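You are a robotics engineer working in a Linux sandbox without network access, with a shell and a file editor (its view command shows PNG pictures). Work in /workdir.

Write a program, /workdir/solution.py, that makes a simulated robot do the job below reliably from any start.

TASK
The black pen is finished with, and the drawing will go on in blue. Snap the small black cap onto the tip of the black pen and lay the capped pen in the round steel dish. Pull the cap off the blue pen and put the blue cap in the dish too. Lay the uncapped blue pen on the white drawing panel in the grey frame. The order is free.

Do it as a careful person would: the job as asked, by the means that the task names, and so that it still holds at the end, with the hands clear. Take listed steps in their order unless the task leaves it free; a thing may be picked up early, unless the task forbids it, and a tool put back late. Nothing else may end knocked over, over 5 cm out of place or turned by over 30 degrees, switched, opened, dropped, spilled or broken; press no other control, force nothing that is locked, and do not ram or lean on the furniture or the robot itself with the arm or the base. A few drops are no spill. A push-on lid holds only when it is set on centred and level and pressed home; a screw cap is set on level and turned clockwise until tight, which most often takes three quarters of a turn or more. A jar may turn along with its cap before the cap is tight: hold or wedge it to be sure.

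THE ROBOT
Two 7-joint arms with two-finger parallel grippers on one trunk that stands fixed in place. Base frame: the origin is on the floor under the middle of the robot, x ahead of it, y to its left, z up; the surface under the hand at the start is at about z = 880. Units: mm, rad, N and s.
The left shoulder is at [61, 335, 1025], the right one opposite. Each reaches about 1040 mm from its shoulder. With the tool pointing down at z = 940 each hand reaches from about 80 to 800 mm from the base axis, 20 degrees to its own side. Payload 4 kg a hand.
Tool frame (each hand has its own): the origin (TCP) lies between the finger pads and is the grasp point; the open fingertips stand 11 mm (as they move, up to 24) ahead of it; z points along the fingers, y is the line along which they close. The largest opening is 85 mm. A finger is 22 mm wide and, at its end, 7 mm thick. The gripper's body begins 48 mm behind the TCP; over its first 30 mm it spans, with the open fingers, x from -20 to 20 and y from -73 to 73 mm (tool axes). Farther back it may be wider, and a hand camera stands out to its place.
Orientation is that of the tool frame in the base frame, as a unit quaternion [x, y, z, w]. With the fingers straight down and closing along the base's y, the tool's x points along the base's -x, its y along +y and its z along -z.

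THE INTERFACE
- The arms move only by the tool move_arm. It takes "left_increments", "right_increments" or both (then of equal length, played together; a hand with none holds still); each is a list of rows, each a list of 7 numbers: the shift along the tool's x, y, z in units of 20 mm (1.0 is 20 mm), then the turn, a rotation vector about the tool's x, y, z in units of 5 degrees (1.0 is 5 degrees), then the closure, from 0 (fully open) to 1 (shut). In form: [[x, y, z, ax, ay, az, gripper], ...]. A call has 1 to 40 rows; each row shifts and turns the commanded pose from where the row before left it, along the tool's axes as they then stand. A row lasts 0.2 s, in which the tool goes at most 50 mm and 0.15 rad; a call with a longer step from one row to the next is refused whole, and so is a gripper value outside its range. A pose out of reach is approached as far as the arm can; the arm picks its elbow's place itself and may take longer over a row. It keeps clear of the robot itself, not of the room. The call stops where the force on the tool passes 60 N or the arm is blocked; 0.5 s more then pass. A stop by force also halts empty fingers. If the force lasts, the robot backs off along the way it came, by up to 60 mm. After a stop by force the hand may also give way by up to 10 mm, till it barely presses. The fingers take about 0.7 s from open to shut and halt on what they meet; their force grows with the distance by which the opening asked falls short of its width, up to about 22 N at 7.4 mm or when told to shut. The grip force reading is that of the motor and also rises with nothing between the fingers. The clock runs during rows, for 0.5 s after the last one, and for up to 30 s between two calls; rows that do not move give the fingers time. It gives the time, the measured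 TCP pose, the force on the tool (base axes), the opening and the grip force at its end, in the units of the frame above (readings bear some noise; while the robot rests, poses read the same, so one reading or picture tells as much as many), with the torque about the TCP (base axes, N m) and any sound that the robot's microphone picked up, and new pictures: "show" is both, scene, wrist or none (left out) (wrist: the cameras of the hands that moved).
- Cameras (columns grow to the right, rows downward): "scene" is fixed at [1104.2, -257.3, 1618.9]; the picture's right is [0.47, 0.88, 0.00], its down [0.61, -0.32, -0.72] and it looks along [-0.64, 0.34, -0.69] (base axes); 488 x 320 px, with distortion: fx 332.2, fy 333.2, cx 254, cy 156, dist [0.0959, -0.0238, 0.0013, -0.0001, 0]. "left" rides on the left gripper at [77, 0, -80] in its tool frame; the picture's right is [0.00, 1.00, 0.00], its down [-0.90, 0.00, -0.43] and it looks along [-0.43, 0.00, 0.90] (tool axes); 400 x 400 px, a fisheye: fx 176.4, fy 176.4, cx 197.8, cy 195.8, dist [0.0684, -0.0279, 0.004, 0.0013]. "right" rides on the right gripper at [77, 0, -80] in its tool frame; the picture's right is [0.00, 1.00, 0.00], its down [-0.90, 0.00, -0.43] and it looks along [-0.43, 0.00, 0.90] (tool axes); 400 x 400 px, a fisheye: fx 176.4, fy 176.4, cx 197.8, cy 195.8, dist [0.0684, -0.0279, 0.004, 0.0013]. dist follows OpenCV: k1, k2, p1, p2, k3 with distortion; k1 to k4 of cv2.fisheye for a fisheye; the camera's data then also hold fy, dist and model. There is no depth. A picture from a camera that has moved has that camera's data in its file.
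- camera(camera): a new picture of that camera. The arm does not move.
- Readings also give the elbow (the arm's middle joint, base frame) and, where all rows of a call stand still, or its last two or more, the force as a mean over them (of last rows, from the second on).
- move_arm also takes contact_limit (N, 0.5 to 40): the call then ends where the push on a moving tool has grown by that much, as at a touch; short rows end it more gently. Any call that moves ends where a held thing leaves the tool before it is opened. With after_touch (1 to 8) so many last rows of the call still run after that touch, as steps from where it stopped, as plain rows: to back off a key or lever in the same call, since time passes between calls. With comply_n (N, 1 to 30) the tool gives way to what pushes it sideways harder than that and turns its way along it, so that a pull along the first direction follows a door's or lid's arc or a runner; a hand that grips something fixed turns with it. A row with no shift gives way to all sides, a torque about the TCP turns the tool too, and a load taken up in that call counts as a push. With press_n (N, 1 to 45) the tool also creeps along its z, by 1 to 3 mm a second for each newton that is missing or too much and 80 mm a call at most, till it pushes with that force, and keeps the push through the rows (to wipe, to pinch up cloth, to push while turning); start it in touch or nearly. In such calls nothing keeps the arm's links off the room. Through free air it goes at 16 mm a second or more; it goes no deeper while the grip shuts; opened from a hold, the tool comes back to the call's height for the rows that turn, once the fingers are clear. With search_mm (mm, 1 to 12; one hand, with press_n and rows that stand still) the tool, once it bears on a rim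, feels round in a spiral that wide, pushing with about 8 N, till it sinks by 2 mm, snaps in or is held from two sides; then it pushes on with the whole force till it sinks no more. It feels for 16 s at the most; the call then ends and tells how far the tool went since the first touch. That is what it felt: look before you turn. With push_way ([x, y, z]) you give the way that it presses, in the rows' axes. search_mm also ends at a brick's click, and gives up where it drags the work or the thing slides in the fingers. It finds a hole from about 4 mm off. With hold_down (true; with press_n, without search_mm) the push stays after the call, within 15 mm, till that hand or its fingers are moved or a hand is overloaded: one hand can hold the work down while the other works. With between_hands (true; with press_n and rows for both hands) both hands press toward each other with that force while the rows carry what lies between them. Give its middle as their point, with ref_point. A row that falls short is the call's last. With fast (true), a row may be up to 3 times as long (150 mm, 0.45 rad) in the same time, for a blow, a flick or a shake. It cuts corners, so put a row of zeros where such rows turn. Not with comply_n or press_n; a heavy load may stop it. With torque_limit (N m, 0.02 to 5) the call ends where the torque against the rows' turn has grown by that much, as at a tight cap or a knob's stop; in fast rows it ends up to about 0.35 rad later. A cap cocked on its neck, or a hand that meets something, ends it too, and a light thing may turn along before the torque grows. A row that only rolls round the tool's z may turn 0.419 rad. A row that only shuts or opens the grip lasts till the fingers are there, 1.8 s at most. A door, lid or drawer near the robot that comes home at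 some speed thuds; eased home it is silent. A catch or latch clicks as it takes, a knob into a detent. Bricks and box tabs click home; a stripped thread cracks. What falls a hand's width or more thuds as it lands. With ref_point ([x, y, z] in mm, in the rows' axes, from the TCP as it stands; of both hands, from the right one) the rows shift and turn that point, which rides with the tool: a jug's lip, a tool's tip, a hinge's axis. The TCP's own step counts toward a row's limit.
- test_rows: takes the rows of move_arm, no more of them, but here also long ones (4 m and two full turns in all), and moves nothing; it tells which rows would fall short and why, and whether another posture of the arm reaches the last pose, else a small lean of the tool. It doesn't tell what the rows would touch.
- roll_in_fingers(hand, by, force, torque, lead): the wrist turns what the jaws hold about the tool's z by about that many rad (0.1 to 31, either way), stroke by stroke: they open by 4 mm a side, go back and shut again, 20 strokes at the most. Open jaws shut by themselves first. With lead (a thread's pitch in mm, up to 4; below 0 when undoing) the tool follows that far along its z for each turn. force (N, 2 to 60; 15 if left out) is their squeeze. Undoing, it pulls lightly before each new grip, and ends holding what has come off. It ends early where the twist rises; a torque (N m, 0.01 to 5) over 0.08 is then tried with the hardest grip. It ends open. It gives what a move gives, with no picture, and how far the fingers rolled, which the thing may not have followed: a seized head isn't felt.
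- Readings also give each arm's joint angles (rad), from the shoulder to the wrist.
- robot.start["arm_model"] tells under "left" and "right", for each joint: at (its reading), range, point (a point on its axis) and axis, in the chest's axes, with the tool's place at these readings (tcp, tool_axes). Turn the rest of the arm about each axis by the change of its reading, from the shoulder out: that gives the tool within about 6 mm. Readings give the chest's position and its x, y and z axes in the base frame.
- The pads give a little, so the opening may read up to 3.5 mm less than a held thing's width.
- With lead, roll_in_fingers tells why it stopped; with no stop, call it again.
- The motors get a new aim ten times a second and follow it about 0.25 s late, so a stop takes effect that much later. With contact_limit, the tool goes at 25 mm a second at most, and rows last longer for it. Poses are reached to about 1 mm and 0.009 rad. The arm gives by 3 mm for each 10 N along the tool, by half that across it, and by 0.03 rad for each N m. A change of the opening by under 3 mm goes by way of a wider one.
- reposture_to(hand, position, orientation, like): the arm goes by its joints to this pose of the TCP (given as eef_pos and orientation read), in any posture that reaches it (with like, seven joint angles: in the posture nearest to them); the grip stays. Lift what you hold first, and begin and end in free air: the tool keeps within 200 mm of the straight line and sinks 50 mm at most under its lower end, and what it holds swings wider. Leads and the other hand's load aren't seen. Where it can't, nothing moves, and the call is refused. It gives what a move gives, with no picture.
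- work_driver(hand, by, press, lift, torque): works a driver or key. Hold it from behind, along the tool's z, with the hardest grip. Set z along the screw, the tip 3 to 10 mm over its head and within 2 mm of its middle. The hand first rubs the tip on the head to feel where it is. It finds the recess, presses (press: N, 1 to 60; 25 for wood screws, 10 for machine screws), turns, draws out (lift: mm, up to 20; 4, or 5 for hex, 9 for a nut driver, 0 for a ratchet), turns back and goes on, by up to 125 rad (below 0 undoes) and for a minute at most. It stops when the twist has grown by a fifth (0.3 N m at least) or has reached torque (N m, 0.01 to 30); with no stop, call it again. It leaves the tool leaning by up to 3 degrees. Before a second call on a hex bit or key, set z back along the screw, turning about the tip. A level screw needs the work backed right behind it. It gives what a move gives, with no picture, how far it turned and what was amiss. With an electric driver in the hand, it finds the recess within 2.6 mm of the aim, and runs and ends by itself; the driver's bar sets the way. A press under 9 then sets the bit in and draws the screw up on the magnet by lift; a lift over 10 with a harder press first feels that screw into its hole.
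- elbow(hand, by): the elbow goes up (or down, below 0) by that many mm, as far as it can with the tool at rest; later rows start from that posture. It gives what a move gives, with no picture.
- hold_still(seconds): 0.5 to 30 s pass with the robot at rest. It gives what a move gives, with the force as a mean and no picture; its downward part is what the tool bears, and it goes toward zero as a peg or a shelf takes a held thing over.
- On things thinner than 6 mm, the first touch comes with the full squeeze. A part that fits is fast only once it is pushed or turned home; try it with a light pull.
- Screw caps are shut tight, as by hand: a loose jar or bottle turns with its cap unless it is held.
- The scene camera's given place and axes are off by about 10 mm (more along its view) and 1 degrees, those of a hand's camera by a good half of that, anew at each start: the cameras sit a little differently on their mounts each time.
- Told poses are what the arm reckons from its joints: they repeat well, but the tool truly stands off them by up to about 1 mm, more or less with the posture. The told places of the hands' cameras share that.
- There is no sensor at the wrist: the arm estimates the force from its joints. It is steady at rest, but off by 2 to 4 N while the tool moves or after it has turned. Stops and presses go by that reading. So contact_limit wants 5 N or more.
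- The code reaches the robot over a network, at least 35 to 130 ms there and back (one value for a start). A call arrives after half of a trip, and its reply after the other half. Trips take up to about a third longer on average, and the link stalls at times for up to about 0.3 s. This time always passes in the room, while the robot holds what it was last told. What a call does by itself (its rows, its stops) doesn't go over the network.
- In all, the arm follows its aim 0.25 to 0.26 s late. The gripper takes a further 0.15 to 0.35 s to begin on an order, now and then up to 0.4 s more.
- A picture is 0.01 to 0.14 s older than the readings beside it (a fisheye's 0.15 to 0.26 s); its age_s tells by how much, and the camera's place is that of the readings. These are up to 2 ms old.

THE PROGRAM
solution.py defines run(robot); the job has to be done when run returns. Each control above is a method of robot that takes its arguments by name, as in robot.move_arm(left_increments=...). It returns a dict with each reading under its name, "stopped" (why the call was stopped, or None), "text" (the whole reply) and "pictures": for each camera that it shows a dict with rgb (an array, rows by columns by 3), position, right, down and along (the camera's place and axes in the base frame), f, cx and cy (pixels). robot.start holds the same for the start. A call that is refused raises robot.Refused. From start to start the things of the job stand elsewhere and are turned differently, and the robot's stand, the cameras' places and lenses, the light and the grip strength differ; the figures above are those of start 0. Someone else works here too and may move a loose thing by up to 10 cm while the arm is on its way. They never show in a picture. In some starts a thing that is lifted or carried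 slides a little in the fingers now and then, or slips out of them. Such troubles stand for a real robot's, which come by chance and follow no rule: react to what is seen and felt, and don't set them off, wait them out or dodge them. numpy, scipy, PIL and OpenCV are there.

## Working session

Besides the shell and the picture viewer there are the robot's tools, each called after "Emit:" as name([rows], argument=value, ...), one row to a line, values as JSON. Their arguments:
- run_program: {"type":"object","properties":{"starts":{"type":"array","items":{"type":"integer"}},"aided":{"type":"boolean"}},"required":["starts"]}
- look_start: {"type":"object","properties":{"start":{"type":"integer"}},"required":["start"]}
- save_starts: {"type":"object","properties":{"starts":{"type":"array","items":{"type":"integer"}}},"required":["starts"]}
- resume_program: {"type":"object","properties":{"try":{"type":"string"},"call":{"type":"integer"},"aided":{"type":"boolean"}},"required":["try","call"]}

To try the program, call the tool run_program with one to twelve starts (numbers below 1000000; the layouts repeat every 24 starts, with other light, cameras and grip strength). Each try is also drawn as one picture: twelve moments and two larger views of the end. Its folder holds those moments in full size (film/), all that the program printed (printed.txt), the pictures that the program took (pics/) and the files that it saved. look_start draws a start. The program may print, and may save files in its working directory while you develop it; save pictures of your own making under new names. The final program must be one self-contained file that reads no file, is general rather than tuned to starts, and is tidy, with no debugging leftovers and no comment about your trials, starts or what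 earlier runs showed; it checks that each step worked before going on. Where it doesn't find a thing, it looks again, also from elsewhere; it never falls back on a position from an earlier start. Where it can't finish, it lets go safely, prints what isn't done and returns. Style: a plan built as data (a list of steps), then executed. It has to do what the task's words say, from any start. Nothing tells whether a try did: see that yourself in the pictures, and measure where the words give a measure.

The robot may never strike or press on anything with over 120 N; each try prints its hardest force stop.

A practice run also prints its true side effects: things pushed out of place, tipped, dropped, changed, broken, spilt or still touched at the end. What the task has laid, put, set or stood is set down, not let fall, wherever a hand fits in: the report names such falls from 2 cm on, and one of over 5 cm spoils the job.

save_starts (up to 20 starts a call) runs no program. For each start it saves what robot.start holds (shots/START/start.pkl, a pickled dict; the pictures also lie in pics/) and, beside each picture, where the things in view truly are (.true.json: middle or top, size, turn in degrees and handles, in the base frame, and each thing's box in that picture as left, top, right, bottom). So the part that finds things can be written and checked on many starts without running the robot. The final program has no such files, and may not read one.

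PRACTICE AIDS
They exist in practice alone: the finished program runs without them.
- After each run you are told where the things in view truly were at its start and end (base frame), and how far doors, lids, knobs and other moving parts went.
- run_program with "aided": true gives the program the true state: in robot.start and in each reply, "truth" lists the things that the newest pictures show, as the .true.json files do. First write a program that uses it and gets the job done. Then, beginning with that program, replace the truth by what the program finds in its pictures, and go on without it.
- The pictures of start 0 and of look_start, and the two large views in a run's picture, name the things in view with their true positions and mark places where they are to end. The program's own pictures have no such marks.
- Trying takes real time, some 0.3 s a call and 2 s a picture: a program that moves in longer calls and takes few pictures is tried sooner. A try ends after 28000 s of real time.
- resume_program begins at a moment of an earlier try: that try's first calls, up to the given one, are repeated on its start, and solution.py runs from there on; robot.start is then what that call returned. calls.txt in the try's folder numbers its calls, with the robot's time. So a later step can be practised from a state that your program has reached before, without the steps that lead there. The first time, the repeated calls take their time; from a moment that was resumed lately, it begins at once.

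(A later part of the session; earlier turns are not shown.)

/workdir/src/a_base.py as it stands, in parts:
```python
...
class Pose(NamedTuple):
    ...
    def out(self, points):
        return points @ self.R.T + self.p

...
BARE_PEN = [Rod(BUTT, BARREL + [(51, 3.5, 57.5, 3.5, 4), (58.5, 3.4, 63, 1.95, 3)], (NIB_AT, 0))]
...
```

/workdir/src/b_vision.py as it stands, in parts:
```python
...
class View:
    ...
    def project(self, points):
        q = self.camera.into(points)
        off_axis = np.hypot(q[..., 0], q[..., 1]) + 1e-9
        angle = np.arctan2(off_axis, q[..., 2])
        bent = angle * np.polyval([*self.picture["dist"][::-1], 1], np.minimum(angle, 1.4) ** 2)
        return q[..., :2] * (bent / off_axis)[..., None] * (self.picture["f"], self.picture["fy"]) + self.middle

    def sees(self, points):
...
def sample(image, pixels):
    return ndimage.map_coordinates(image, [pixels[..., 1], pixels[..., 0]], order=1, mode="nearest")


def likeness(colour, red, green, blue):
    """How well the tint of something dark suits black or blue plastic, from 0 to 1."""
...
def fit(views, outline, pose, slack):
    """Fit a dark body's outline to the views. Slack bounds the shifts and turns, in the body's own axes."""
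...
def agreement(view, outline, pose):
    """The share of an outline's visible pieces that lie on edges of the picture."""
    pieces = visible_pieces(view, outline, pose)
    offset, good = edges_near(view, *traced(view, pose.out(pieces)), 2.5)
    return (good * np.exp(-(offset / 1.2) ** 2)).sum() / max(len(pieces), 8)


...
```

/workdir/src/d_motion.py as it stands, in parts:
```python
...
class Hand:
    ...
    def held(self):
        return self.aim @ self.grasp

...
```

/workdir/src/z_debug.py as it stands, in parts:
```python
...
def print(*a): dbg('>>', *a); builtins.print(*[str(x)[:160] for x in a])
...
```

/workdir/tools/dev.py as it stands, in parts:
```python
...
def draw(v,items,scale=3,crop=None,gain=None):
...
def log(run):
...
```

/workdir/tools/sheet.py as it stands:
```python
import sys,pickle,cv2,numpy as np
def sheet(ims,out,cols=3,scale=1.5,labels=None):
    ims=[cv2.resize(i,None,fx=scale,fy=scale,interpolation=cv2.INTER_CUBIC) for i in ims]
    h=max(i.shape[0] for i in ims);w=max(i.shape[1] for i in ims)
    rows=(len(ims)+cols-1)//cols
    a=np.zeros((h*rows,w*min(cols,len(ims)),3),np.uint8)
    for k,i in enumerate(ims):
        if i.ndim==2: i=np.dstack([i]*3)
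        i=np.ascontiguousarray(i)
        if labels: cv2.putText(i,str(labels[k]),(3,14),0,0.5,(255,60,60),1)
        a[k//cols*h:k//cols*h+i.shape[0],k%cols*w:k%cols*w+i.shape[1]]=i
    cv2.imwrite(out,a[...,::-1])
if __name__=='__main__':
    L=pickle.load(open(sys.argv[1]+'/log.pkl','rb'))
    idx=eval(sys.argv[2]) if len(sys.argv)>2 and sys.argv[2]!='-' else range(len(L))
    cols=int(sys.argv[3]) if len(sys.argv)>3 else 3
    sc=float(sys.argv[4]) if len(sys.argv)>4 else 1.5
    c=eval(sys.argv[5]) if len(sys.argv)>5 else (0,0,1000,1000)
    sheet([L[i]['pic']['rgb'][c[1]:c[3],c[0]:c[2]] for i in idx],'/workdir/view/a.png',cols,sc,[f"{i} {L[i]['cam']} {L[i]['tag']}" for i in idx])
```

```bash
cd /workdir && for s in 13 4; do sed 's/ \[(\[.*//' runs/013_start$s/out.txt | grep -A12 -m1 "== lay the blue pen" | cut -c1-150; done; sed 's/ \[(\[.*//' runs/013_start4/out.txt | sed -n '/== pick up the black pen/,/== pick up the black cap/p' | cut -c1-150; python3 - <<'E'
exec(open('/workdir/tools/dev.py').read())
ims=[]
for s in (10,11,13,14,16,4):
    v=[v for v in log(f'013_start{s}') if v.step.startswith('lay the blue pen')][1]
    r=BARE_PEN[0];p=fit([v],r.outline,v.held['right'],(12,1.2,3,.1,3,1));sp=p.out(r.spine[2:-2]);sp=sp[v.sees(sp)]
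    c=np.array([sample(ch,v.project(sp)) for ch in (v.red,v.green,v.blue)])
    print(s,agreement(v,r.outline,p),np.median(c,1),likeness('blue',*np.median(c,1)),np.round(likeness('blue',*c),1))
    ims.append(draw(v,[(r.outline,p)],3,(80,220)))
sheet(ims,'view/a.png',6,1)
E
```

```text
== lay the blue pen on the drawing panel t168 call 131
 view 21 right [626.6  14.  949.4] call 137
    find_panel 0.74 [750.2 126.7 885. ] h90.0 t0.0
    clutter_on 331
 view 22 right [745.   82.5 940.6] call 144
    fit_rod 0.29 [750.5  86.2 920. ] h33.5 t-0.0
    fit_rod 0.31 [750.3  86.1 920.4] h33.5 t0.5
  t193 ([410.8, 364.1, 939.1], [0.9, -0.4, 0.2], 11.7) ([427.2, -92.5, 906.9], [-2.5, -0.1, 0.1], 10.9) TOUCH 
  t196 ([410.9, 364.1, 939.1], [0.9, -0.6, 0.4], 11.7) ([427.3, -92.4, 908.0], [-2.1, 0.1, -1.4], 23.9)  
>> lay the blue pen on the drawing panel: the blue pen was not made out in the fingers
== pick up the blue pen t198 call 150
  t199 ([410.9, 364.1, 939.1], [0.3, -0.9, 0.4], 11.7) ([427.0, -92.1, 978.0], [-1.5, 1.2, -0.3], 28.1)  
 view 23 right [427.4 -92.3 962.9] call 155
== lay the blue pen on the drawing panel t168 call 131
 view 21 right [676.3  18.3 948.3] call 137
    find_panel 0.78 [800.5 125.1 885. ] h90.0 t0.0
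    clutter_on 307
 view 22 right [793.6  90.8 941.9] call 144
    fit_rod 0.47 [799.3  94.4 920.6] h31.8 t-0.0
    fit_rod 0.45 [799.5  94.5 920.4] h31.8 t-0.2
  t192 ([410.4, 371.3, 941.8], [0.0, 1.0, 0.7], 11.5) ([475.3, -93.6, 907.5], [-0.6, -0.2, 1.0], 10.9) TOUCH 
  t195 ([410.4, 371.2, 941.8], [0.4, 0.2, 0.7], 11.5) ([475.5, -93.3, 908.3], [-1.3, 0.5, 0.1], 23.7)  
>> lay the blue pen on the drawing panel: the blue pen was not made out in the fingers
== pick up the blue pen t197 call 150
  t198 ([410.4, 371.3, 941.8], [-0.2, 0.5, -0.1], 11.5) ([475.1, -94.2, 977.4], [-0.3, -0.3, 0.1], 27.5)  
 view 23 right [475.9 -93.5 963.1] call 155
== pick up the black pen t34 call 18
  t37 ([400.1, 270.2, 1091.0], [-1.8, 0.1, -1.2], 28.5) ([599.6, -61.6, 1030.3], [1.5, -2.5, 2.1], 85.1)  
 view 3 left [558.6  51.  957.9] call 24
    find_rod 0.89 [557.6  49.9 886.5] h0.0 t-0.4
 view 4 left [557.7  49.8 929.2] call 28
    fit_rod 0.89 [558.   49.9 886.6] h-0.0 t-0.6
  t50 ([558.1, 49.7, 904.2], [-1.8, 2.0, 1.0], 28.5) ([410.4, -230.9, 1029.8], [2.2, -5.2, 0.9], 85.1) TOUCH 
  t54 ([558.3, 49.5, 905.3], [-1.0, 0.4, -0.6], 10.9) ([410.4, -230.9, 1029.8], [2.3, -4.9, 0.9], 85.1)  
 view 5 left [557.9  50.1 940.1] call 37
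    fit_rod 0.98 [557.5  50.1 921.3] h0.5 t-1.0
    fit_rod 0.98 [557.5  50.2 920.9] h0.5 t-1.3
    grasp left [-0.4 -0.  18.8] h0.0 t1.0 change [-0.4  0.  -0.5] [ 0. -1.  0.]
== pick up the black cap t56 call 37
10 0.8652759734837124 [0.36 0.42 0.61] 0.5881968 [1.  1.  1.  1.  1.  1.  0.6 0.  0.8 1.  1.  1.  1.  1.  1.  1.  1.  1.  1.  1.  1.  0.7 0.2 0.2 0.4 0.7 0.8 1.  1.  1.  1.  1.  1.  1.  1.  1.  1.  1.  0.  0.  0.  0. ]
11 0.9622669009269381 [0.32 0.38 0.56] 0.62112004 [1.  1.  1.  1.  1.  1.  0.8 0.  0.9 1.  0.9 1.  1.  1.  1.  1.  1.  1.  1.  1.  0.6 0.2 0.1 0.1 0.3 0.6 0.7 1.  1.  1.  1.  1.  1.  1.  1.  1.  1.  0.7 0.  0.  0.  0. ]
13 0.9320420770262631 [0.32 0.37 0.5 ] 0.31253776 [1.  1.  1.  1.  1.  0.9 0.3 0.  0.8 0.9 0.9 0.9 1.  1.  1.  1.  1.  1.  1.  1.  1.  0.8 0.7 0.8 0.9 1.  1.  1.  1.  1.  1.  1.  1.  1.  1.  1.  1.  0.3 0.  0.  0.  0. ]
14 0.9901859966160227 [0.3  0.35 0.54] 0.75008214 [1.  1.  1.  1.  0.7 0.  1.  1.  1.  1.  1.  1.  1.  1.  1.  1.  1.  1.  1.  0.8 0.6 0.8 0.8 1.  1.  1.  1.  1.  1.  1.  1.  1.  1.  1.  1.  0.7 0.  0.  0.  0. ]
16 0.9872822059573491 [0.32 0.38 0.54] 0.53997755 [1.  1.  1.  1.  1.  0.9 0.8 0.  0.8 1.  1.  1.  1.  1.  1.  1.  1.  1.  1.  0.9 0.5 0.3 0.4 0.4 0.6 0.9 1.  1.  1.  1.  1.  1.  1.  1.  1.  1.  1.  0.3 0.  0.  0.  0. ]
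4 0.9838403275186609 [0.31 0.36 0.52] 0.47916785 [1.  1.  1.  1.  1.  1.  0.3 0.  0.9 0.9 1.  1.  1.  1.  1.  1.  1.  1.  1.  0.8 0.5 0.4 0.4 0.5 0.7 0.9 1.  1.  1.  1.  1.  1.  1.  1.  1.  1.  1.  0.1 0.  0.  0.  0. ]
```

View /workdir/view/a.png

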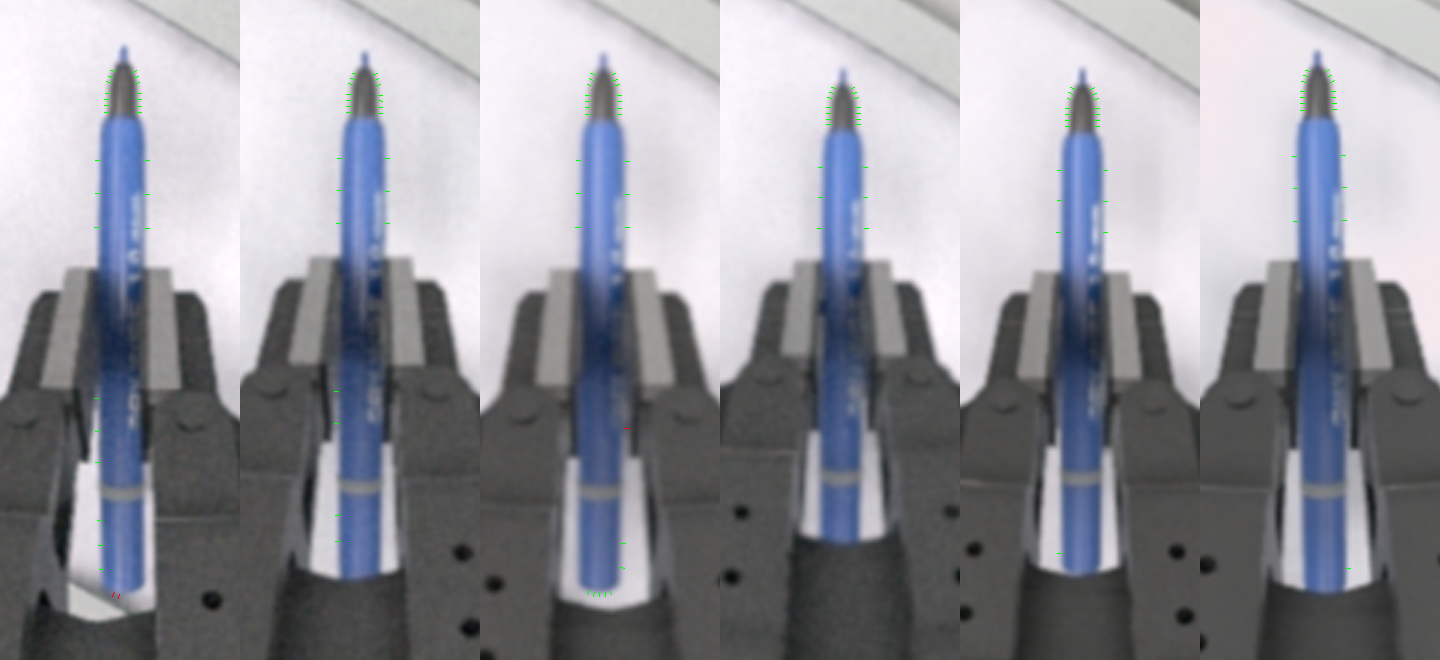

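```bash
cd /workdir && wc -l src/*.py && cat build.sh && cat src/a_base.py src/b_vision.py
```

```text
  164 src/a_base.py
  139 src/b_vision.py
  138 src/c_find.py
  177 src/d_motion.py
  469 src/e_job.py
   56 src/z_debug.py
 1143 total
#!/bin/bash
# build.sh [final | extra.py]
cd /workdir
cat src/a_base.py src/b_vision.py src/c_find.py src/d_motion.py src/e_job.py > solution.py
[ "$1" = final ] || cat src/z_debug.py $1 >> solution.py
python3 -m py_compile solution.py && wc -l solution.py
"""Cap the black pen and uncap the blue one, then lay the pens and the blue cap in their places.

Lengths are in mm and angles in degrees. A pen or cap is a "rod": the x axis of its frame
points to the pen's tip or to the cap's mouth, and the fingers close along its y axis.
"""
from collections import Counter
from functools import partial
from typing import Callable, NamedTuple

import cv2
import numpy as np
from scipy import fft, ndimage
from scipy.optimize import least_squares
from scipy.spatial.transform import Rotation

# ---------------------------------------------------------------------------- geometry

X, Y, Z = np.eye(3)


def vec(*values):
    return np.array(values, float)


def length(v):
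    return np.linalg.norm(v, axis=-1)


def unit(v):
    return v / (length(v)[..., None] + 1e-12)


def turn(rotation_vector):
    return Rotation.from_rotvec(rotation_vector, degrees=True).as_matrix()


def down(heading, pitch=0.0, roll=0.0):
    """Axes with z down and x on the heading, rolled about the heading, then with x raised by pitch."""
    return turn(heading * Z) @ turn((180 + roll) * X) @ turn(pitch * Y)


def heading_of(v):
    return np.degrees(np.arctan2(v[1], v[0]))


def towards(heading):
    return turn(heading * Z) @ X


def wrapped(angle, middle=0.0):
    return (angle - middle + 180) % 360 - 180 + middle


def lattice(*axes):
    return np.stack(np.meshgrid(*axes, indexing="ij"), -1).astype(float)


class Pose(NamedTuple):
    p: np.ndarray
    R: np.ndarray = np.eye(3)

    @property
    def axis(self):
        return self.R[:, 0]

    def out(self, points):
        return points @ self.R.T + self.p

    def into(self, points):
        return (points - self.p) @ self.R

    def moved(self, shift):
        return Pose(self.p + shift, self.R)

    def inverse(self):
        return Pose(-self.p @ self.R, self.R.T)

    def __matmul__(self, other):
        return Pose(self.out(other.p), self.R @ other.R)


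def chopped(edges, count):
    """Each edge (a start and an end) cut into so many pieces."""
    knots = np.linspace(edges[:, 0], edges[:, 1], count + 1, axis=1)
    return np.stack([knots[:, :-1], knots[:, 1:]], 2).reshape(-1, 2, edges.shape[-1])


# ---------------------------------------------------------------------------- shapes

BENCH = 880.0
ROD_RADIUS = 5.5
DISH_RADIUS, FLOOR_RADIUS, DISH_RIM, DISH_FLOOR = 74.0, 63.2, BENCH + 41.5, BENCH + 13.0
PANEL_TOP, PANEL_HALF, FRAME_WIDTH = BENCH + 5.0, vec(134, 85), 22.0
RING_AT, SHOULDER_AT, NIB_AT, CAP_HALF = -41.5, 49.5, 68.5, 13.5


class Rod:
    """A body of revolution, perhaps with a pocket clip at some angle round its axis.

    An end is (x, radius of its face); a side is (from x, radius there, to x, radius there, pieces).
    """

    def __init__(self, back, sides, front, clip=None):
        self.back, self.front, self.clip = back, front, clip
        self.sides = np.concatenate([chopped(vec(*side[:4]).reshape(1, 2, 2), side[4]) for side in sides])
        self.spine = np.outer(np.linspace(back[0], front[0], round((front[0] - back[0]) / 3)), X)

    def flank(self, across):
        x, radius = self.sides[..., :1], self.sides[..., 1:]
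        if self.clip is not None:
            _, beside, ahead = turn(self.clip * X) @ across
            radius = np.maximum(radius, (7.5 * ahead + 1.1 * abs(beside)) * (x < 9.5))
        return x * X + radius * across

    def outline(self, eye):
        """Pieces of the outline as seen from a point in the rod's frame, all running the same way round."""
        across = unit(np.cross(eye, X))
        pieces = [self.flank(across), self.flank(-across)[:, ::-1]]
        sweep = np.radians(np.linspace(40, 140, 6))[:, None]
        for (x, radius), sign in ((self.front, 1), (self.back, -1)):
            if radius:
                bulge = np.cross(across, X) * np.sign(eye[0] - x)
                arc = x * X + sign * radius * (np.cos(sweep) * across + np.sin(sweep) * bulge)
                pieces.append(np.stack([arc[:-1], arc[1:]], 1))
        return np.concatenate(pieces)


BUTT = (-68.5, 4.0)
BARREL = [(-67, 5.2, -45, 5.4, 3), (-37, 5.47, 44, 5.47, 10)]
BARE_PEN = [Rod(BUTT, BARREL + [(51, 3.5, 57.5, 3.5, 4), (58.5, 3.4, 63, 1.95, 3)], (NIB_AT, 0))]
CAPPED_PEN = [Rod(BUTT, BARREL + [(51, 5.75, 74.5, 5.25, 5)], (SHOULDER_AT + 2 * CAP_HALF, 4.2))]
CAP = [Rod((-CAP_HALF, 4.2), [(-11, 5.25, 9, 5.7, 7), (10, 5.72, 13, 5.75, 2)], (CAP_HALF, 5.6), clip)
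       for clip in range(0, 360, 45)]
CAP_ON_PEN = Pose((SHOULDER_AT + CAP_HALF) * X, turn(180 * Z))

FULL_OPENING, FINGERTIP = 85.0, 23.5
CAMERA_MOUNT = Pose(vec(77, 0, -80), turn(-25.5 * Y) @ turn(90 * Z))
GRIPPER_EDGES = vec(
    9.48, -47.74, 9.29, 9.48, -44.41, 8.94, 6.19, -42.6, 10.7, -9.37, -42.61, 10.5,
    -10.89, -42.61, 3.5, -10.93, -42.61, -22.2, 6.96, -55.83, -21.13, 7.0, -55.71, -3.03,
    11.43, -72.27, -55.75, 11.64, -73.6, -43.79, 7.01, -64.85, -32.99, 7.04, -60.67, -31.44,
    10.1, -11.4, -48.78, 10.2, -7.57, -48.84, 10.15, -4.19, -49.8, 10.28, -0.7, -50.79,
    7.25, -22.06, -53.29, 7.39, -20.37, -51.96, 7.36, -18.59, -50.89, 7.31, -16.1, -49.85,
    11.97, -72.39, -36.94, 11.99, -69.61, -35.05, 11.99, -66.0, -35.13, 10.38, -63.39, -36.22,
    11.69, -55.77, -31.91, 11.73, -53.56, -29.21).reshape(-1, 2, 3)


def gripper_outline(_eye):
    """The open gripper's outline as its own camera sees it, in tool axes about the camera's mount."""
    return chopped(np.concatenate([GRIPPER_EDGES, GRIPPER_EDGES[:, ::-1] * vec(1, -1, 1)]), 4) - CAMERA_MOUNT.p


def hand_boxes(opening):
    """Boxes (low and high corner, tool frame) round the fingers, the palm, the wrist and, last, the camera."""
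    half, tip = opening / 2, np.interp(opening, (30, 60, FULL_OPENING), (FINGERTIP, 19, 11))
    reach = np.interp(opening, (0, FULL_OPENING), (64, 75))
    finger = np.array([
        [(-11.5, half - 0.5, tip - 39), (11.5, half + 8, tip)],
        [(-8, half + 8, tip - 45), (8, half + 14, tip - 8)],
        [(-20, 0.7 * half, -80), (20, half + 14, tip - 39)],
        [(-14, half + 14, -80), (14, half + 32, tip - 45)],
        [(-14, 0, -100), (14, reach, -52)]])
    body = [[(-45, -45, -260), (45, 45, -75)], [(45, -16, -130), (98, 16, -66)]]
    return np.concatenate([finger, np.sort(finger * (1, -1, 1), axis=1), body])


# ---------------------------------------------------------------------------- seeing

class View:
    """A hand camera's picture with the camera's pose, and the boxes (frame, corners) that block its sight."""

    def __init__(self, picture, camera, blockers=()):
        self.picture, self.camera, self.blockers = picture, camera, blockers
        self.middle = vec(picture["cx"], picture["cy"])
        rgb = cv2.GaussianBlur(np.asarray(picture["rgb"], np.float32), (0, 0), 0.6)
        self.field = min(rgb.shape[:2]) / 2
        rgb /= np.percentile(rgb[rgb.sum(2) > 12], 75, axis=0) + 1
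        self.red, self.green, self.blue = np.moveaxis(rgb, 2, 0)
        self.shade = (self.red + self.green) / 2

    def project(self, points):
        q = self.camera.into(points)
        off_axis = np.hypot(q[..., 0], q[..., 1]) + 1e-9
        angle = np.arctan2(off_axis, q[..., 2])
        bent = angle * np.polyval([*self.picture["dist"][::-1], 1], np.minimum(angle, 1.4) ** 2)
        return q[..., :2] * (bent / off_axis)[..., None] * (self.picture["f"], self.picture["fy"]) + self.middle

    def sees(self, points):
        seen = length(self.project(points) - self.middle) < self.field
        for frame, boxes in self.blockers:
            eye = frame.into(self.camera.p)
            inverse_ray = np.moveaxis(1 / (frame.into(points) - eye + 1e-9), -1, 0)
            for low, high in boxes - eye:
                first, last = 0, 1
                for a, b, scale in zip(low, high, inverse_ray):
                    first = np.maximum(first, np.minimum(a * scale, b * scale))
                    last = np.minimum(last, np.maximum(a * scale, b * scale))
                seen &= first > last
        return seen


def sample(image, pixels):
    return ndimage.map_coordinates(image, [pixels[..., 1], pixels[..., 0]], order=1, mode="nearest")


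def likeness(colour, red, green, blue):
    """How well the tint of something dark suits black or blue plastic, from 0 to 1."""
    total = red + green + blue + 0.25
    blueness, redness = (2 * blue - red - green) / total, (red - blue) / total
    if colour == "blue":
        return np.clip((blueness - 0.15) / 0.2, 0, 1)
    return np.clip((0.35 - blueness) / 0.2, 0, 1) * np.clip((0.2 - redness) / 0.1, 0, 1)


def traced(view, pieces):
    """Middles and outward normals of outline pieces in the picture."""
    ends = view.project(pieces)
    along = unit(ends[..., 1, :] - ends[..., 0, :])
    return ends.mean(-2), along[..., ::-1] * (1, -1)


def contrast(view, pixels, steps):
    outer, inner = sample(view.shade, pixels + steps), sample(view.shade, pixels - steps)
    return (outer - inner) / (outer + inner + 0.05)


def edges_near(view, pixels, normals, reach):
    """The strongest dark-to-bright edge along each normal: its offset, and whether there is one."""
    offsets = np.arange(-reach, reach + 0.01, 0.125)
    line, step = pixels[:, None] + offsets[:, None] * normals[:, None], normals[:, None]
    slope = sample(view.shade, line + step) - sample(view.shade, line - step)
    peak = offsets[slope.argmax(1)]
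    weight = np.clip(slope - 0.8 * slope.max(1, keepdims=True), 1e-9, None) * (abs(offsets - peak[:, None]) < 1.3)
    offset = (weight * offsets).sum(1) / weight.sum(1)
    return offset, (abs(peak) < reach - 0.4) & (contrast(view, pixels + offset[:, None] * normals, normals) > 0.08)


def visible_pieces(view, outline, pose):
    pieces = outline(pose.into(view.camera.p))
    return pieces[view.sees(pose.out(pieces)).all(1)]


def nudged(pose, change):
    return pose @ Pose(change[:3], turn(change[3:6]))


def rough_fit(views, outline, pose, slack):
    """The change of pose, on a grid within the slack, that gives the outline the most contrast."""
    shown = []
    for view in views:
        pieces = visible_pieces(view, outline, pose)
        shown.append((view, pieces.mean(1), *traced(view, pose.out(pieces))))
    axes = []
    for span, direction in zip(slack, np.eye(6)):
        far = nudged(pose, span * direction)
        shifts = [length(view.project(far.out(points)) - pixels) for view, points, pixels, _ in shown]
        count = round(np.percentile(np.concatenate([[0], *shifts]), 80) / 3.5)
        axes.append(span * np.arange(-count, count + 1) / (count + 0.5))
    changes = lattice(*axes).reshape(-1, 6)
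    score = -0.02 * ((changes / slack) ** 2).mean(1) * sum(len(points) + 1 for _, points, _, _ in shown)
    for part in np.array_split(np.arange(len(changes)), len(changes) // 300 + 1):
        for view, points, _, normals in shown:
            placed = pose.out(points @ turn(-changes[part, 3:]) + changes[part, None, :3])
            score[part] += np.clip(contrast(view, view.project(placed), 3 * normals), -0.1, 0.35).sum(1)
    return changes[score.argmax()]


def fit(views, outline, pose, slack):
    """Fit a dark body's outline to the views. Slack bounds the shifts and turns, in the body's own axes."""
    slack = vec(*slack)
    spread = np.append(slack / 3, 0.3)
    change = np.append(rough_fit(views, outline, pose, slack), 0)
    for reach in (4.5, 3.0, 2.5):
        guess, found = nudged(pose, change), []
        for view in views:
            pieces = visible_pieces(view, outline, guess)
            pixels, normals = traced(view, guess.out(pieces))
            offset, good = edges_near(view, pixels, normals, reach)
            found.append((view, pieces[good].mean(1), (pixels + offset[:, None] * normals)[good], normals[good]))

        def misses(trial):
            moved = nudged(pose, trial)
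            gaps = [((view.project(moved.out(points)) - edges) * normals).sum(1) + trial[6]
                    for view, points, edges, normals in found]
            return np.append(0.6 * reach * np.arctan(np.concatenate(gaps) / (0.3 * reach)), trial / spread)

        change = least_squares(misses, change, x_scale=spread, max_nfev=25).x
    return nudged(pose, change)


def agreement(view, outline, pose):
    """The share of an outline's visible pieces that lie on edges of the picture."""
    pieces = visible_pieces(view, outline, pose)
    offset, good = edges_near(view, *traced(view, pose.out(pieces)), 2.5)
    return (good * np.exp(-(offset / 1.2) ** 2)).sum() / max(len(pieces), 8)


def calibrated_mount(pictures):
    """Where a camera truly sits on its hand, from pictures that show the open fingers."""
    about_mount = Pose(CAMERA_MOUNT.p)
    views = [View(picture, CAMERA_MOUNT) for picture in pictures]
    apparent = fit(views, gripper_outline, about_mount, (15, 15, 21, 0.55, 0.55, 0.55))
    return about_mount @ apparent.inverse() @ CAMERA_MOUNT
```

```bash
cd /workdir && cat src/c_find.py src/d_motion.py
```

```text
# ---------------------------------------------------------------------------- finding

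class Chart:
    """A view laid flat on a level square round a point. Its first index runs along x, its second along y."""

    def __init__(self, view, centre, half, step):
        ticks = np.arange(-half, half, step)
        self.step, self.points = step, centre + lattice(ticks, ticks, [0])[:, :, 0]
        self.seen = view.sees(self.points)
        pixels = view.project(self.points)
        self.rgb = [sample(channel, pixels) for channel in (view.red, view.green, view.blue)]

    def edges(self):
        """Edge strength, up to 1, as complex numbers whose angle is twice that of the edge's normal."""
        red, green, blue = np.log(np.add(self.rgb, 0.05))
        field, energy = 0, 0.012 ** 2
        for image in (green, 3 * ((red + blue) / 2 - green)):
            slope = ndimage.gaussian_filter(image, 1, (1, 0)) + 1j * ndimage.gaussian_filter(image, 1, (0, 1))
            field, energy = field + slope ** 2, energy + abs(slope) ** 2
        return field / energy * ndimage.binary_erosion(self.seen, iterations=2)

    def slender(self, colour):
        """From 0 to 1, where something narrow of that colour is darker than its surroundings."""
        shade = (self.rgb[0] + self.rgb[1]) * self.seen
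        disc = cv2.getStructuringElement(cv2.MORPH_ELLIPSE, (int(26 / self.step) | 1,) * 2)
        darkness = 1 - (shade + 0.1) / (cv2.morphologyEx(shade, cv2.MORPH_CLOSE, disc) + 0.1)
        return np.clip((darkness - 0.15) / 0.3, 0, 1) * likeness(colour, *self.rgb) * self.seen

    def matches(self, field, template, angles, count):
        """The best places of a template, which gives its points (x + iy) and their weights for a complex turn."""
        shape = [fft.next_fast_len(n + int(abs(template(1)[0]).max() / self.step) + 1) for n in field.shape]
        spectrum = fft.fft2(ndimage.gaussian_filter(field, 0.7).astype(np.complex64), shape)
        best, best_angle = np.zeros(field.shape), np.zeros(field.shape)
        for angle in angles:
            points, weights = template(np.exp(1j * np.radians(angle)))
            kernel = np.zeros(shape, np.complex64)
            np.add.at(kernel, tuple(np.rint(np.divide([points.real, points.imag], self.step)).astype(int)), weights)
            score = fft.ifft2(spectrum * fft.fft2(kernel).conj()).real[:field.shape[0], :field.shape[1]]
            best_angle[score > best] = angle
            best = np.maximum(best, score)
        peaks = np.argwhere(best == ndimage.maximum_filter(best, int(40 / self.step)))
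        peaks = sorted(map(tuple, peaks), key=lambda cell: -best[cell])[:count]
        return [(best[cell], self.points[cell], best_angle[cell]) for cell in peaks]


class Sighting(NamedTuple):
    quality: float
    pose: Pose = None


def best_of(sightings):
    return max(sightings, key=lambda sighting: sighting.quality, default=Sighting(0))


def edge_template(points, normals):
    return lambda spin: (points * spin, (normals * spin) ** 2 / len(points))


def dish_floor_outline(_eye):
    """The circle where the dish's dark wall meets its bright floor."""
    circle = FLOOR_RADIUS * turn(np.outer(np.arange(0, 361, 6), Z)) @ X
    return np.stack([circle[:-1], circle[1:]], 1)


def find_dish(view, centre, half):
    """The middle of the dish's floor: found by the rim, made exact by the floor's edge."""
    chart = Chart(view, vec(*centre[:2], DISH_RIM), half + DISH_RADIUS, 2)
    around = np.exp(1j * np.radians(np.arange(360)))
    quality, place, _ = chart.matches(chart.edges(), edge_template((DISH_RADIUS - 1) * around, around), [0], 1)[0]
    return Sighting(quality, fit([view], dish_floor_outline, Pose(vec(*place[:2], DISH_FLOOR)), (12, 12, 1, 0.1, 0.1, 0.1)))


def find_panel(view, centre, half):
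    """The middle of the drawing panel, by the inner and outer edges of its frame; x runs along it."""
    chart = Chart(view, vec(*centre[:2], PANEL_TOP + 3), half + length(PANEL_HALF), 2.5)
    run = np.linspace(-0.95, 0.95, 70)
    points = np.concatenate([np.append(a * run + 1j * b, a + 1j * b * run) for a, b in (PANEL_HALF, PANEL_HALF + FRAME_WIDTH)])
    template = edge_template(np.append(points, -points), np.repeat([1j, 1] * 4, len(run)))
    quality, place, angle = chart.matches(chart.edges(), template, range(0, 180, 2), 1)[0]
    return Sighting(quality, Pose(vec(*place[:2], PANEL_TOP), turn(angle * Z)))


def rod_quality(view, rod, colour, pose):
    """How well a view bears out a rod: by its outline, its colour and, on a pen, the grey ring near the butt."""
    spine = pose.out(rod.spine[2:-2])
    spine = spine[view.sees(spine)]
    if not len(spine):
        return 0.0
    tint = [np.median(sample(channel, view.project(spine))) for channel in (view.red, view.green, view.blue)]
    quality = agreement(view, rod.outline, pose) * likeness(colour, *tint)
    ring = pose.out(np.outer(RING_AT + np.arange(-6, 7, 1.5), X) + ROD_RADIUS * unit(pose.into(view.camera.p) * (0, 1, 1)))
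    if rod not in CAP and view.sees(ring).all():
        red = sample(view.red, view.project(ring)) + 0.05
        quality *= np.interp(red[2:-2].max() / red[[0, -1]].max(), (1.05, 1.2), (0.85, 1))
    return quality


def fit_rod(views, rods, colour, pose, slack):
    """The best fit near a pose of any of the rod's variants; the worst view gives its quality."""
    fits = [(rod, fit(views, rod.outline, pose, slack)) for rod in rods]
    return best_of(Sighting(min(rod_quality(view, rod, colour, at) for view in views), at) for rod, at in fits)


def find_rod(view, rods, colour, centre, half, ruled_out):
    """Search a square of a level surface for a pen or cap that lies either way round, or a cap that stands."""
    size = rods[0].front[0]
    chart = Chart(view, centre + ROD_RADIUS * Z, half + size, 2)
    body = lattice(np.arange(-0.8, 0.81, 2 / size) * size, [-2, 0, 2]).reshape(-1, 2) @ (1, 1j)
    fence = np.concatenate([body + 13j, body - 13j, (size + 12) * np.exp(1j * np.arange(0, 6.28, 0.1))])
    points, weights = np.append(body, fence), np.repeat([1 / len(body), -40 / size / len(fence)], [len(body), len(fence)])
    sightings = []
    for score, place, angle in chart.matches(chart.slender(colour), lambda spin: (points * spin, weights),
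                                             np.arange(0, 180, 300 / size), 12):
        if score > 0.25 and not ruled_out(place):
            guesses = [(Pose(place, down(angle + flip)), (14, 8, size / 10, 0.1, 3, 400 / size)) for flip in (0, 180)]
            if rods is CAP:
                guesses.append((Pose(place + (CAP_HALF - ROD_RADIUS) * Z, down(90, -90)), (1, 16, 16, 0.1, 0.1, 0.1)))
            sightings += [fit_rod([view], rods[:1], colour, pose, slack) for pose, slack in guesses]
    return best_of(sightings)


def end_brightness(view, cap, sign):
    """How bright the middle of a lying cap's end is beside its side; the open end is the darker one."""
    face = cap.out(lattice([sign * CAP_HALF], [-1, 0, 1], [-1, 0, 1]))
    side = cap.out(lattice([-4, 0, 4], [-1, 0, 1], [0]))
    return sample(view.shade, view.project(face)).mean() / (sample(view.shade, view.project(side)).mean() + 0.01)


def clutter_on(view, panel):
    """Points of the panel that something covers."""
    chart = Chart(view, panel.p, length(PANEL_HALF), 3)
    inside = chart.seen & (abs(panel.into(chart.points)[..., :2]) < PANEL_HALF - 12).all(-1)
    if not inside.any():
        return np.empty((0, 3))
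    dim = np.any([channel < 0.6 * np.median(channel[inside]) for channel in chart.rgb], 0)
    return chart.points[ndimage.binary_opening(inside & dim, np.ones((2, 2)))]


# ---------------------------------------------------------------------------- moving

class Setback(Exception):
    """A step did not work out. The plan goes on from the first step that is still to do."""


class Thing:
    """A thing of the job. Its pose is None while it is held or its place is not known."""

    def __init__(self, name, colour=None, rods=None, finder=None):
        self.name, self.colour, self.rods, self.finder = name, colour, rods, finder
        self.pose = self.last_place = None
        self.false_leads = []
        self.in_place = False

    def body(self):
        """Points inside it, ROD_RADIUS from its surface at the most."""
        if self.rods:
            return self.pose.out(self.rods[0].spine)
        circle = (DISH_RADIUS - 3) * turn(np.outer(np.arange(0, 360, 4), Z)) @ X
        return np.concatenate([circle + vec(*self.pose.p[:2], DISH_RIM - depth) for depth in (5, 15, 25)])


class Hand:
    """One hand: its commanded pose (aim), its load and the load's pose in the tool frame (grasp)."""

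    def __init__(self, name, side):
        self.name, self.side = name, side
        self.opening = FULL_OPENING
        self.aim = self.mount = self.load = self.grasp = None

    @property
    def held(self):
        return self.aim @ self.grasp

    def holding_at(self, pose):
        return pose @ self.grasp.inverse()

    def unload(self):
        thing, self.load = self.load, None
        thing.last_place = self.held.p
        return thing

    def lean_and_heading(self, axes):
        """Axes as a heading, counted within the wrist's range, and a lean from the vertical after it."""
        hinge = np.cross(-Z, axes[:, 2])
        lean = unit(hinge) * np.degrees(np.arctan2(length(hinge), -axes[2, 2]))
        return np.append(lean, wrapped(heading_of(turn(-lean) @ axes[:, 0]), -20 * self.side))

    def path(self, start, goal, step):
        first, last = self.lean_and_heading(start.R), self.lean_and_heading(goal.R)
        count = int(max(length(goal.p - start.p) / step, length(last - first) / 6)) + 2
        return [Pose(p, turn(angles[:3]) @ down(angles[3]))
                for p, angles in zip(np.linspace(start.p, goal.p, count), np.linspace(first, last, count))]

    def rows(self, poses):
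        changes = [before.inverse() @ after for before, after in zip(poses, poses[1:])]
        return [vec(*change.p / 20, *Rotation.from_matrix(change.R).as_rotvec(degrees=True) / 5,
                    1 - self.opening / FULL_OPENING).tolist() for change in changes]


class Arms:
    """Moves the hands clear of the known obstacles and of each other, and keeps watch on their loads."""

    def __init__(self, robot, obstacles):
        self.robot, self.reading, self.obstacles = robot, robot.start, obstacles
        self.left, self.right = self.hands = Hand("left", 1), Hand("right", -1)
        self.sounds = ""
        for hand in self.hands:
            hand.aim = self.tool(hand)

    def tool(self, hand):
        axes = Rotation.from_quat(self.reading[hand.name + "_orientation"]).as_matrix()
        return Pose(vec(*self.reading[hand.name + "_eef_pos"]), axes)

    def width(self, hand):
        return self.reading[hand.name + "_gripper_width"]

    def note(self, reading):
        self.reading = reading
        self.sounds += str(reading.get("heard") or "")

    def settle(self):
        """Come to rest, take the measured poses as the aims, and make sure that nothing has slipped out."""
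        self.note(self.robot.hold_still(seconds=0.6))
        for hand in self.hands:
            hand.aim = self.tool(hand)
        lost = [hand.unload().name for hand in self.hands if hand.load and self.width(hand) < 7.5]
        if lost:
            raise Setback(f"the {' and the '.join(lost)} slipped out of the fingers")

    def move(self, hand, goal, step=28, touch=None, give=6):
        """Go straight to a pose, falling short by no more than give. Tells whether a touch ended the move."""
        rows = hand.rows(hand.path(hand.aim, goal, step))
        options = {"contact_limit": touch} if touch else {}
        for first in range(0, len(rows), 40):
            self.note(self.robot.move_arm(**{hand.name + "_increments": rows[first:first + 40]}, **options))
            stopped = self.reading["stopped"]
            if stopped:
                self.settle()
                if touch:
                    return True
                raise Setback(stopped)
        hand.aim = goal
        if length(self.tool(hand).p - goal.p) > give:
            self.settle()
            if length(hand.aim.p - goal.p) > give:
                raise Setback(f"the {hand.name} hand did not get to its aim")
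        return False

    def shift(self, hand, by, **options):
        return self.move(hand, hand.aim.moved(by), **options)

    def open_to(self, hand, opening):
        if opening != hand.opening:
            hand.opening = opening
            self.note(self.robot.move_arm(**{hand.name + "_increments": hand.rows([hand.aim] * 2)}))

    def shut_on(self, hand, thing, grasp):
        self.open_to(hand, 0)
        width = self.width(hand)
        if not 8.5 < width < 14.5:
            self.open_to(hand, max(28, width + 10))
            raise Setback(f"the fingers shut to {width} mm, which is not the {thing.name}'s width")
        hand.load, hand.grasp, thing.pose = thing, grasp, None

    def reaches(self, hand, pose):
        rows = hand.rows([*hand.path(hand.aim, pose, 100)[:-1:3], pose])
        return "every row is in reach" in self.robot.test_rows(**{hand.name + "_increments": rows})

    def clearance(self, tool, opening, load=None, grasp=None, ignore=None):
        """The least gap between a hand, with its load, and the known obstacles."""
        bodies = [thing.body() for thing in self.obstacles if thing.pose and thing is not ignore]
        if not bodies:
            return np.inf
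        points, boxes = tool.into(np.concatenate(bodies))[:, None], hand_boxes(opening)
        gap = length(points - np.clip(points, boxes[:, 0], boxes[:, 1])).min()
        if load:
            gap = min(gap, length(points - grasp.out(load.rods[0].spine)).min() - ROD_RADIUS)
        return gap - ROD_RADIUS

    def is_free(self, hand, tool):
        lowest = tool.out(hand.grasp.out(hand.load.rods[0].spine) if hand.load else FINGERTIP * Z[None])[:, 2].min()
        return lowest > BENCH + 20 and self.clearance(tool, self.width(hand), hand.load, hand.grasp) > 6

    def glide(self, hand, goal):
        """Go to a pose on the lowest way that is free."""
        for level in min(hand.aim.p[2], goal.p[2]) + np.arange(0, 130, 5):
            start, end = (pose.moved(max(0, level - pose.p[2]) * Z) for pose in (hand.aim, goal))
            if all(self.is_free(hand, pose) for pose in hand.path(start, end, 8)):
                break
        for corner, raised_from in ((start, hand.aim), (end, goal)):
            if corner.p[2] > raised_from.p[2]:
                self.move(hand, corner)
        self.move(hand, goal)

    def travel(self, hand, goal):
        """Go to a pose, having sent the other hand to its own side if it is in the way."""
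        other = self.left if hand is self.right else self.right
        if (other.aim.p[1] - goal.p[1]) * other.side < 250:
            aside = vec(410, goal.p[1] + 280 * other.side, BENCH + (62 if other.load else 150))
            self.glide(other, Pose(aside, down(-45 * other.side) @ other.grasp.R.T if other.load else down(0)))
        self.glide(hand, goal)

    def picture(self, hand):
        self.settle()
        return self.robot.camera(camera=hand.name)["pictures"][hand.name]

    def view(self, hand, show_loads=False):
        picture, blockers = self.picture(hand), []
        for each in self.hands:
            blockers.append((each.aim, hand_boxes(self.width(each))[:-1 if each is hand else None]))
            if each.load and not show_loads:
                blockers.append((each.held, (each.load.rods[0].spine[[0, -1]] + [[-8], [8]])[None]))
        return View(picture, hand.aim @ hand.mount, blockers)
```

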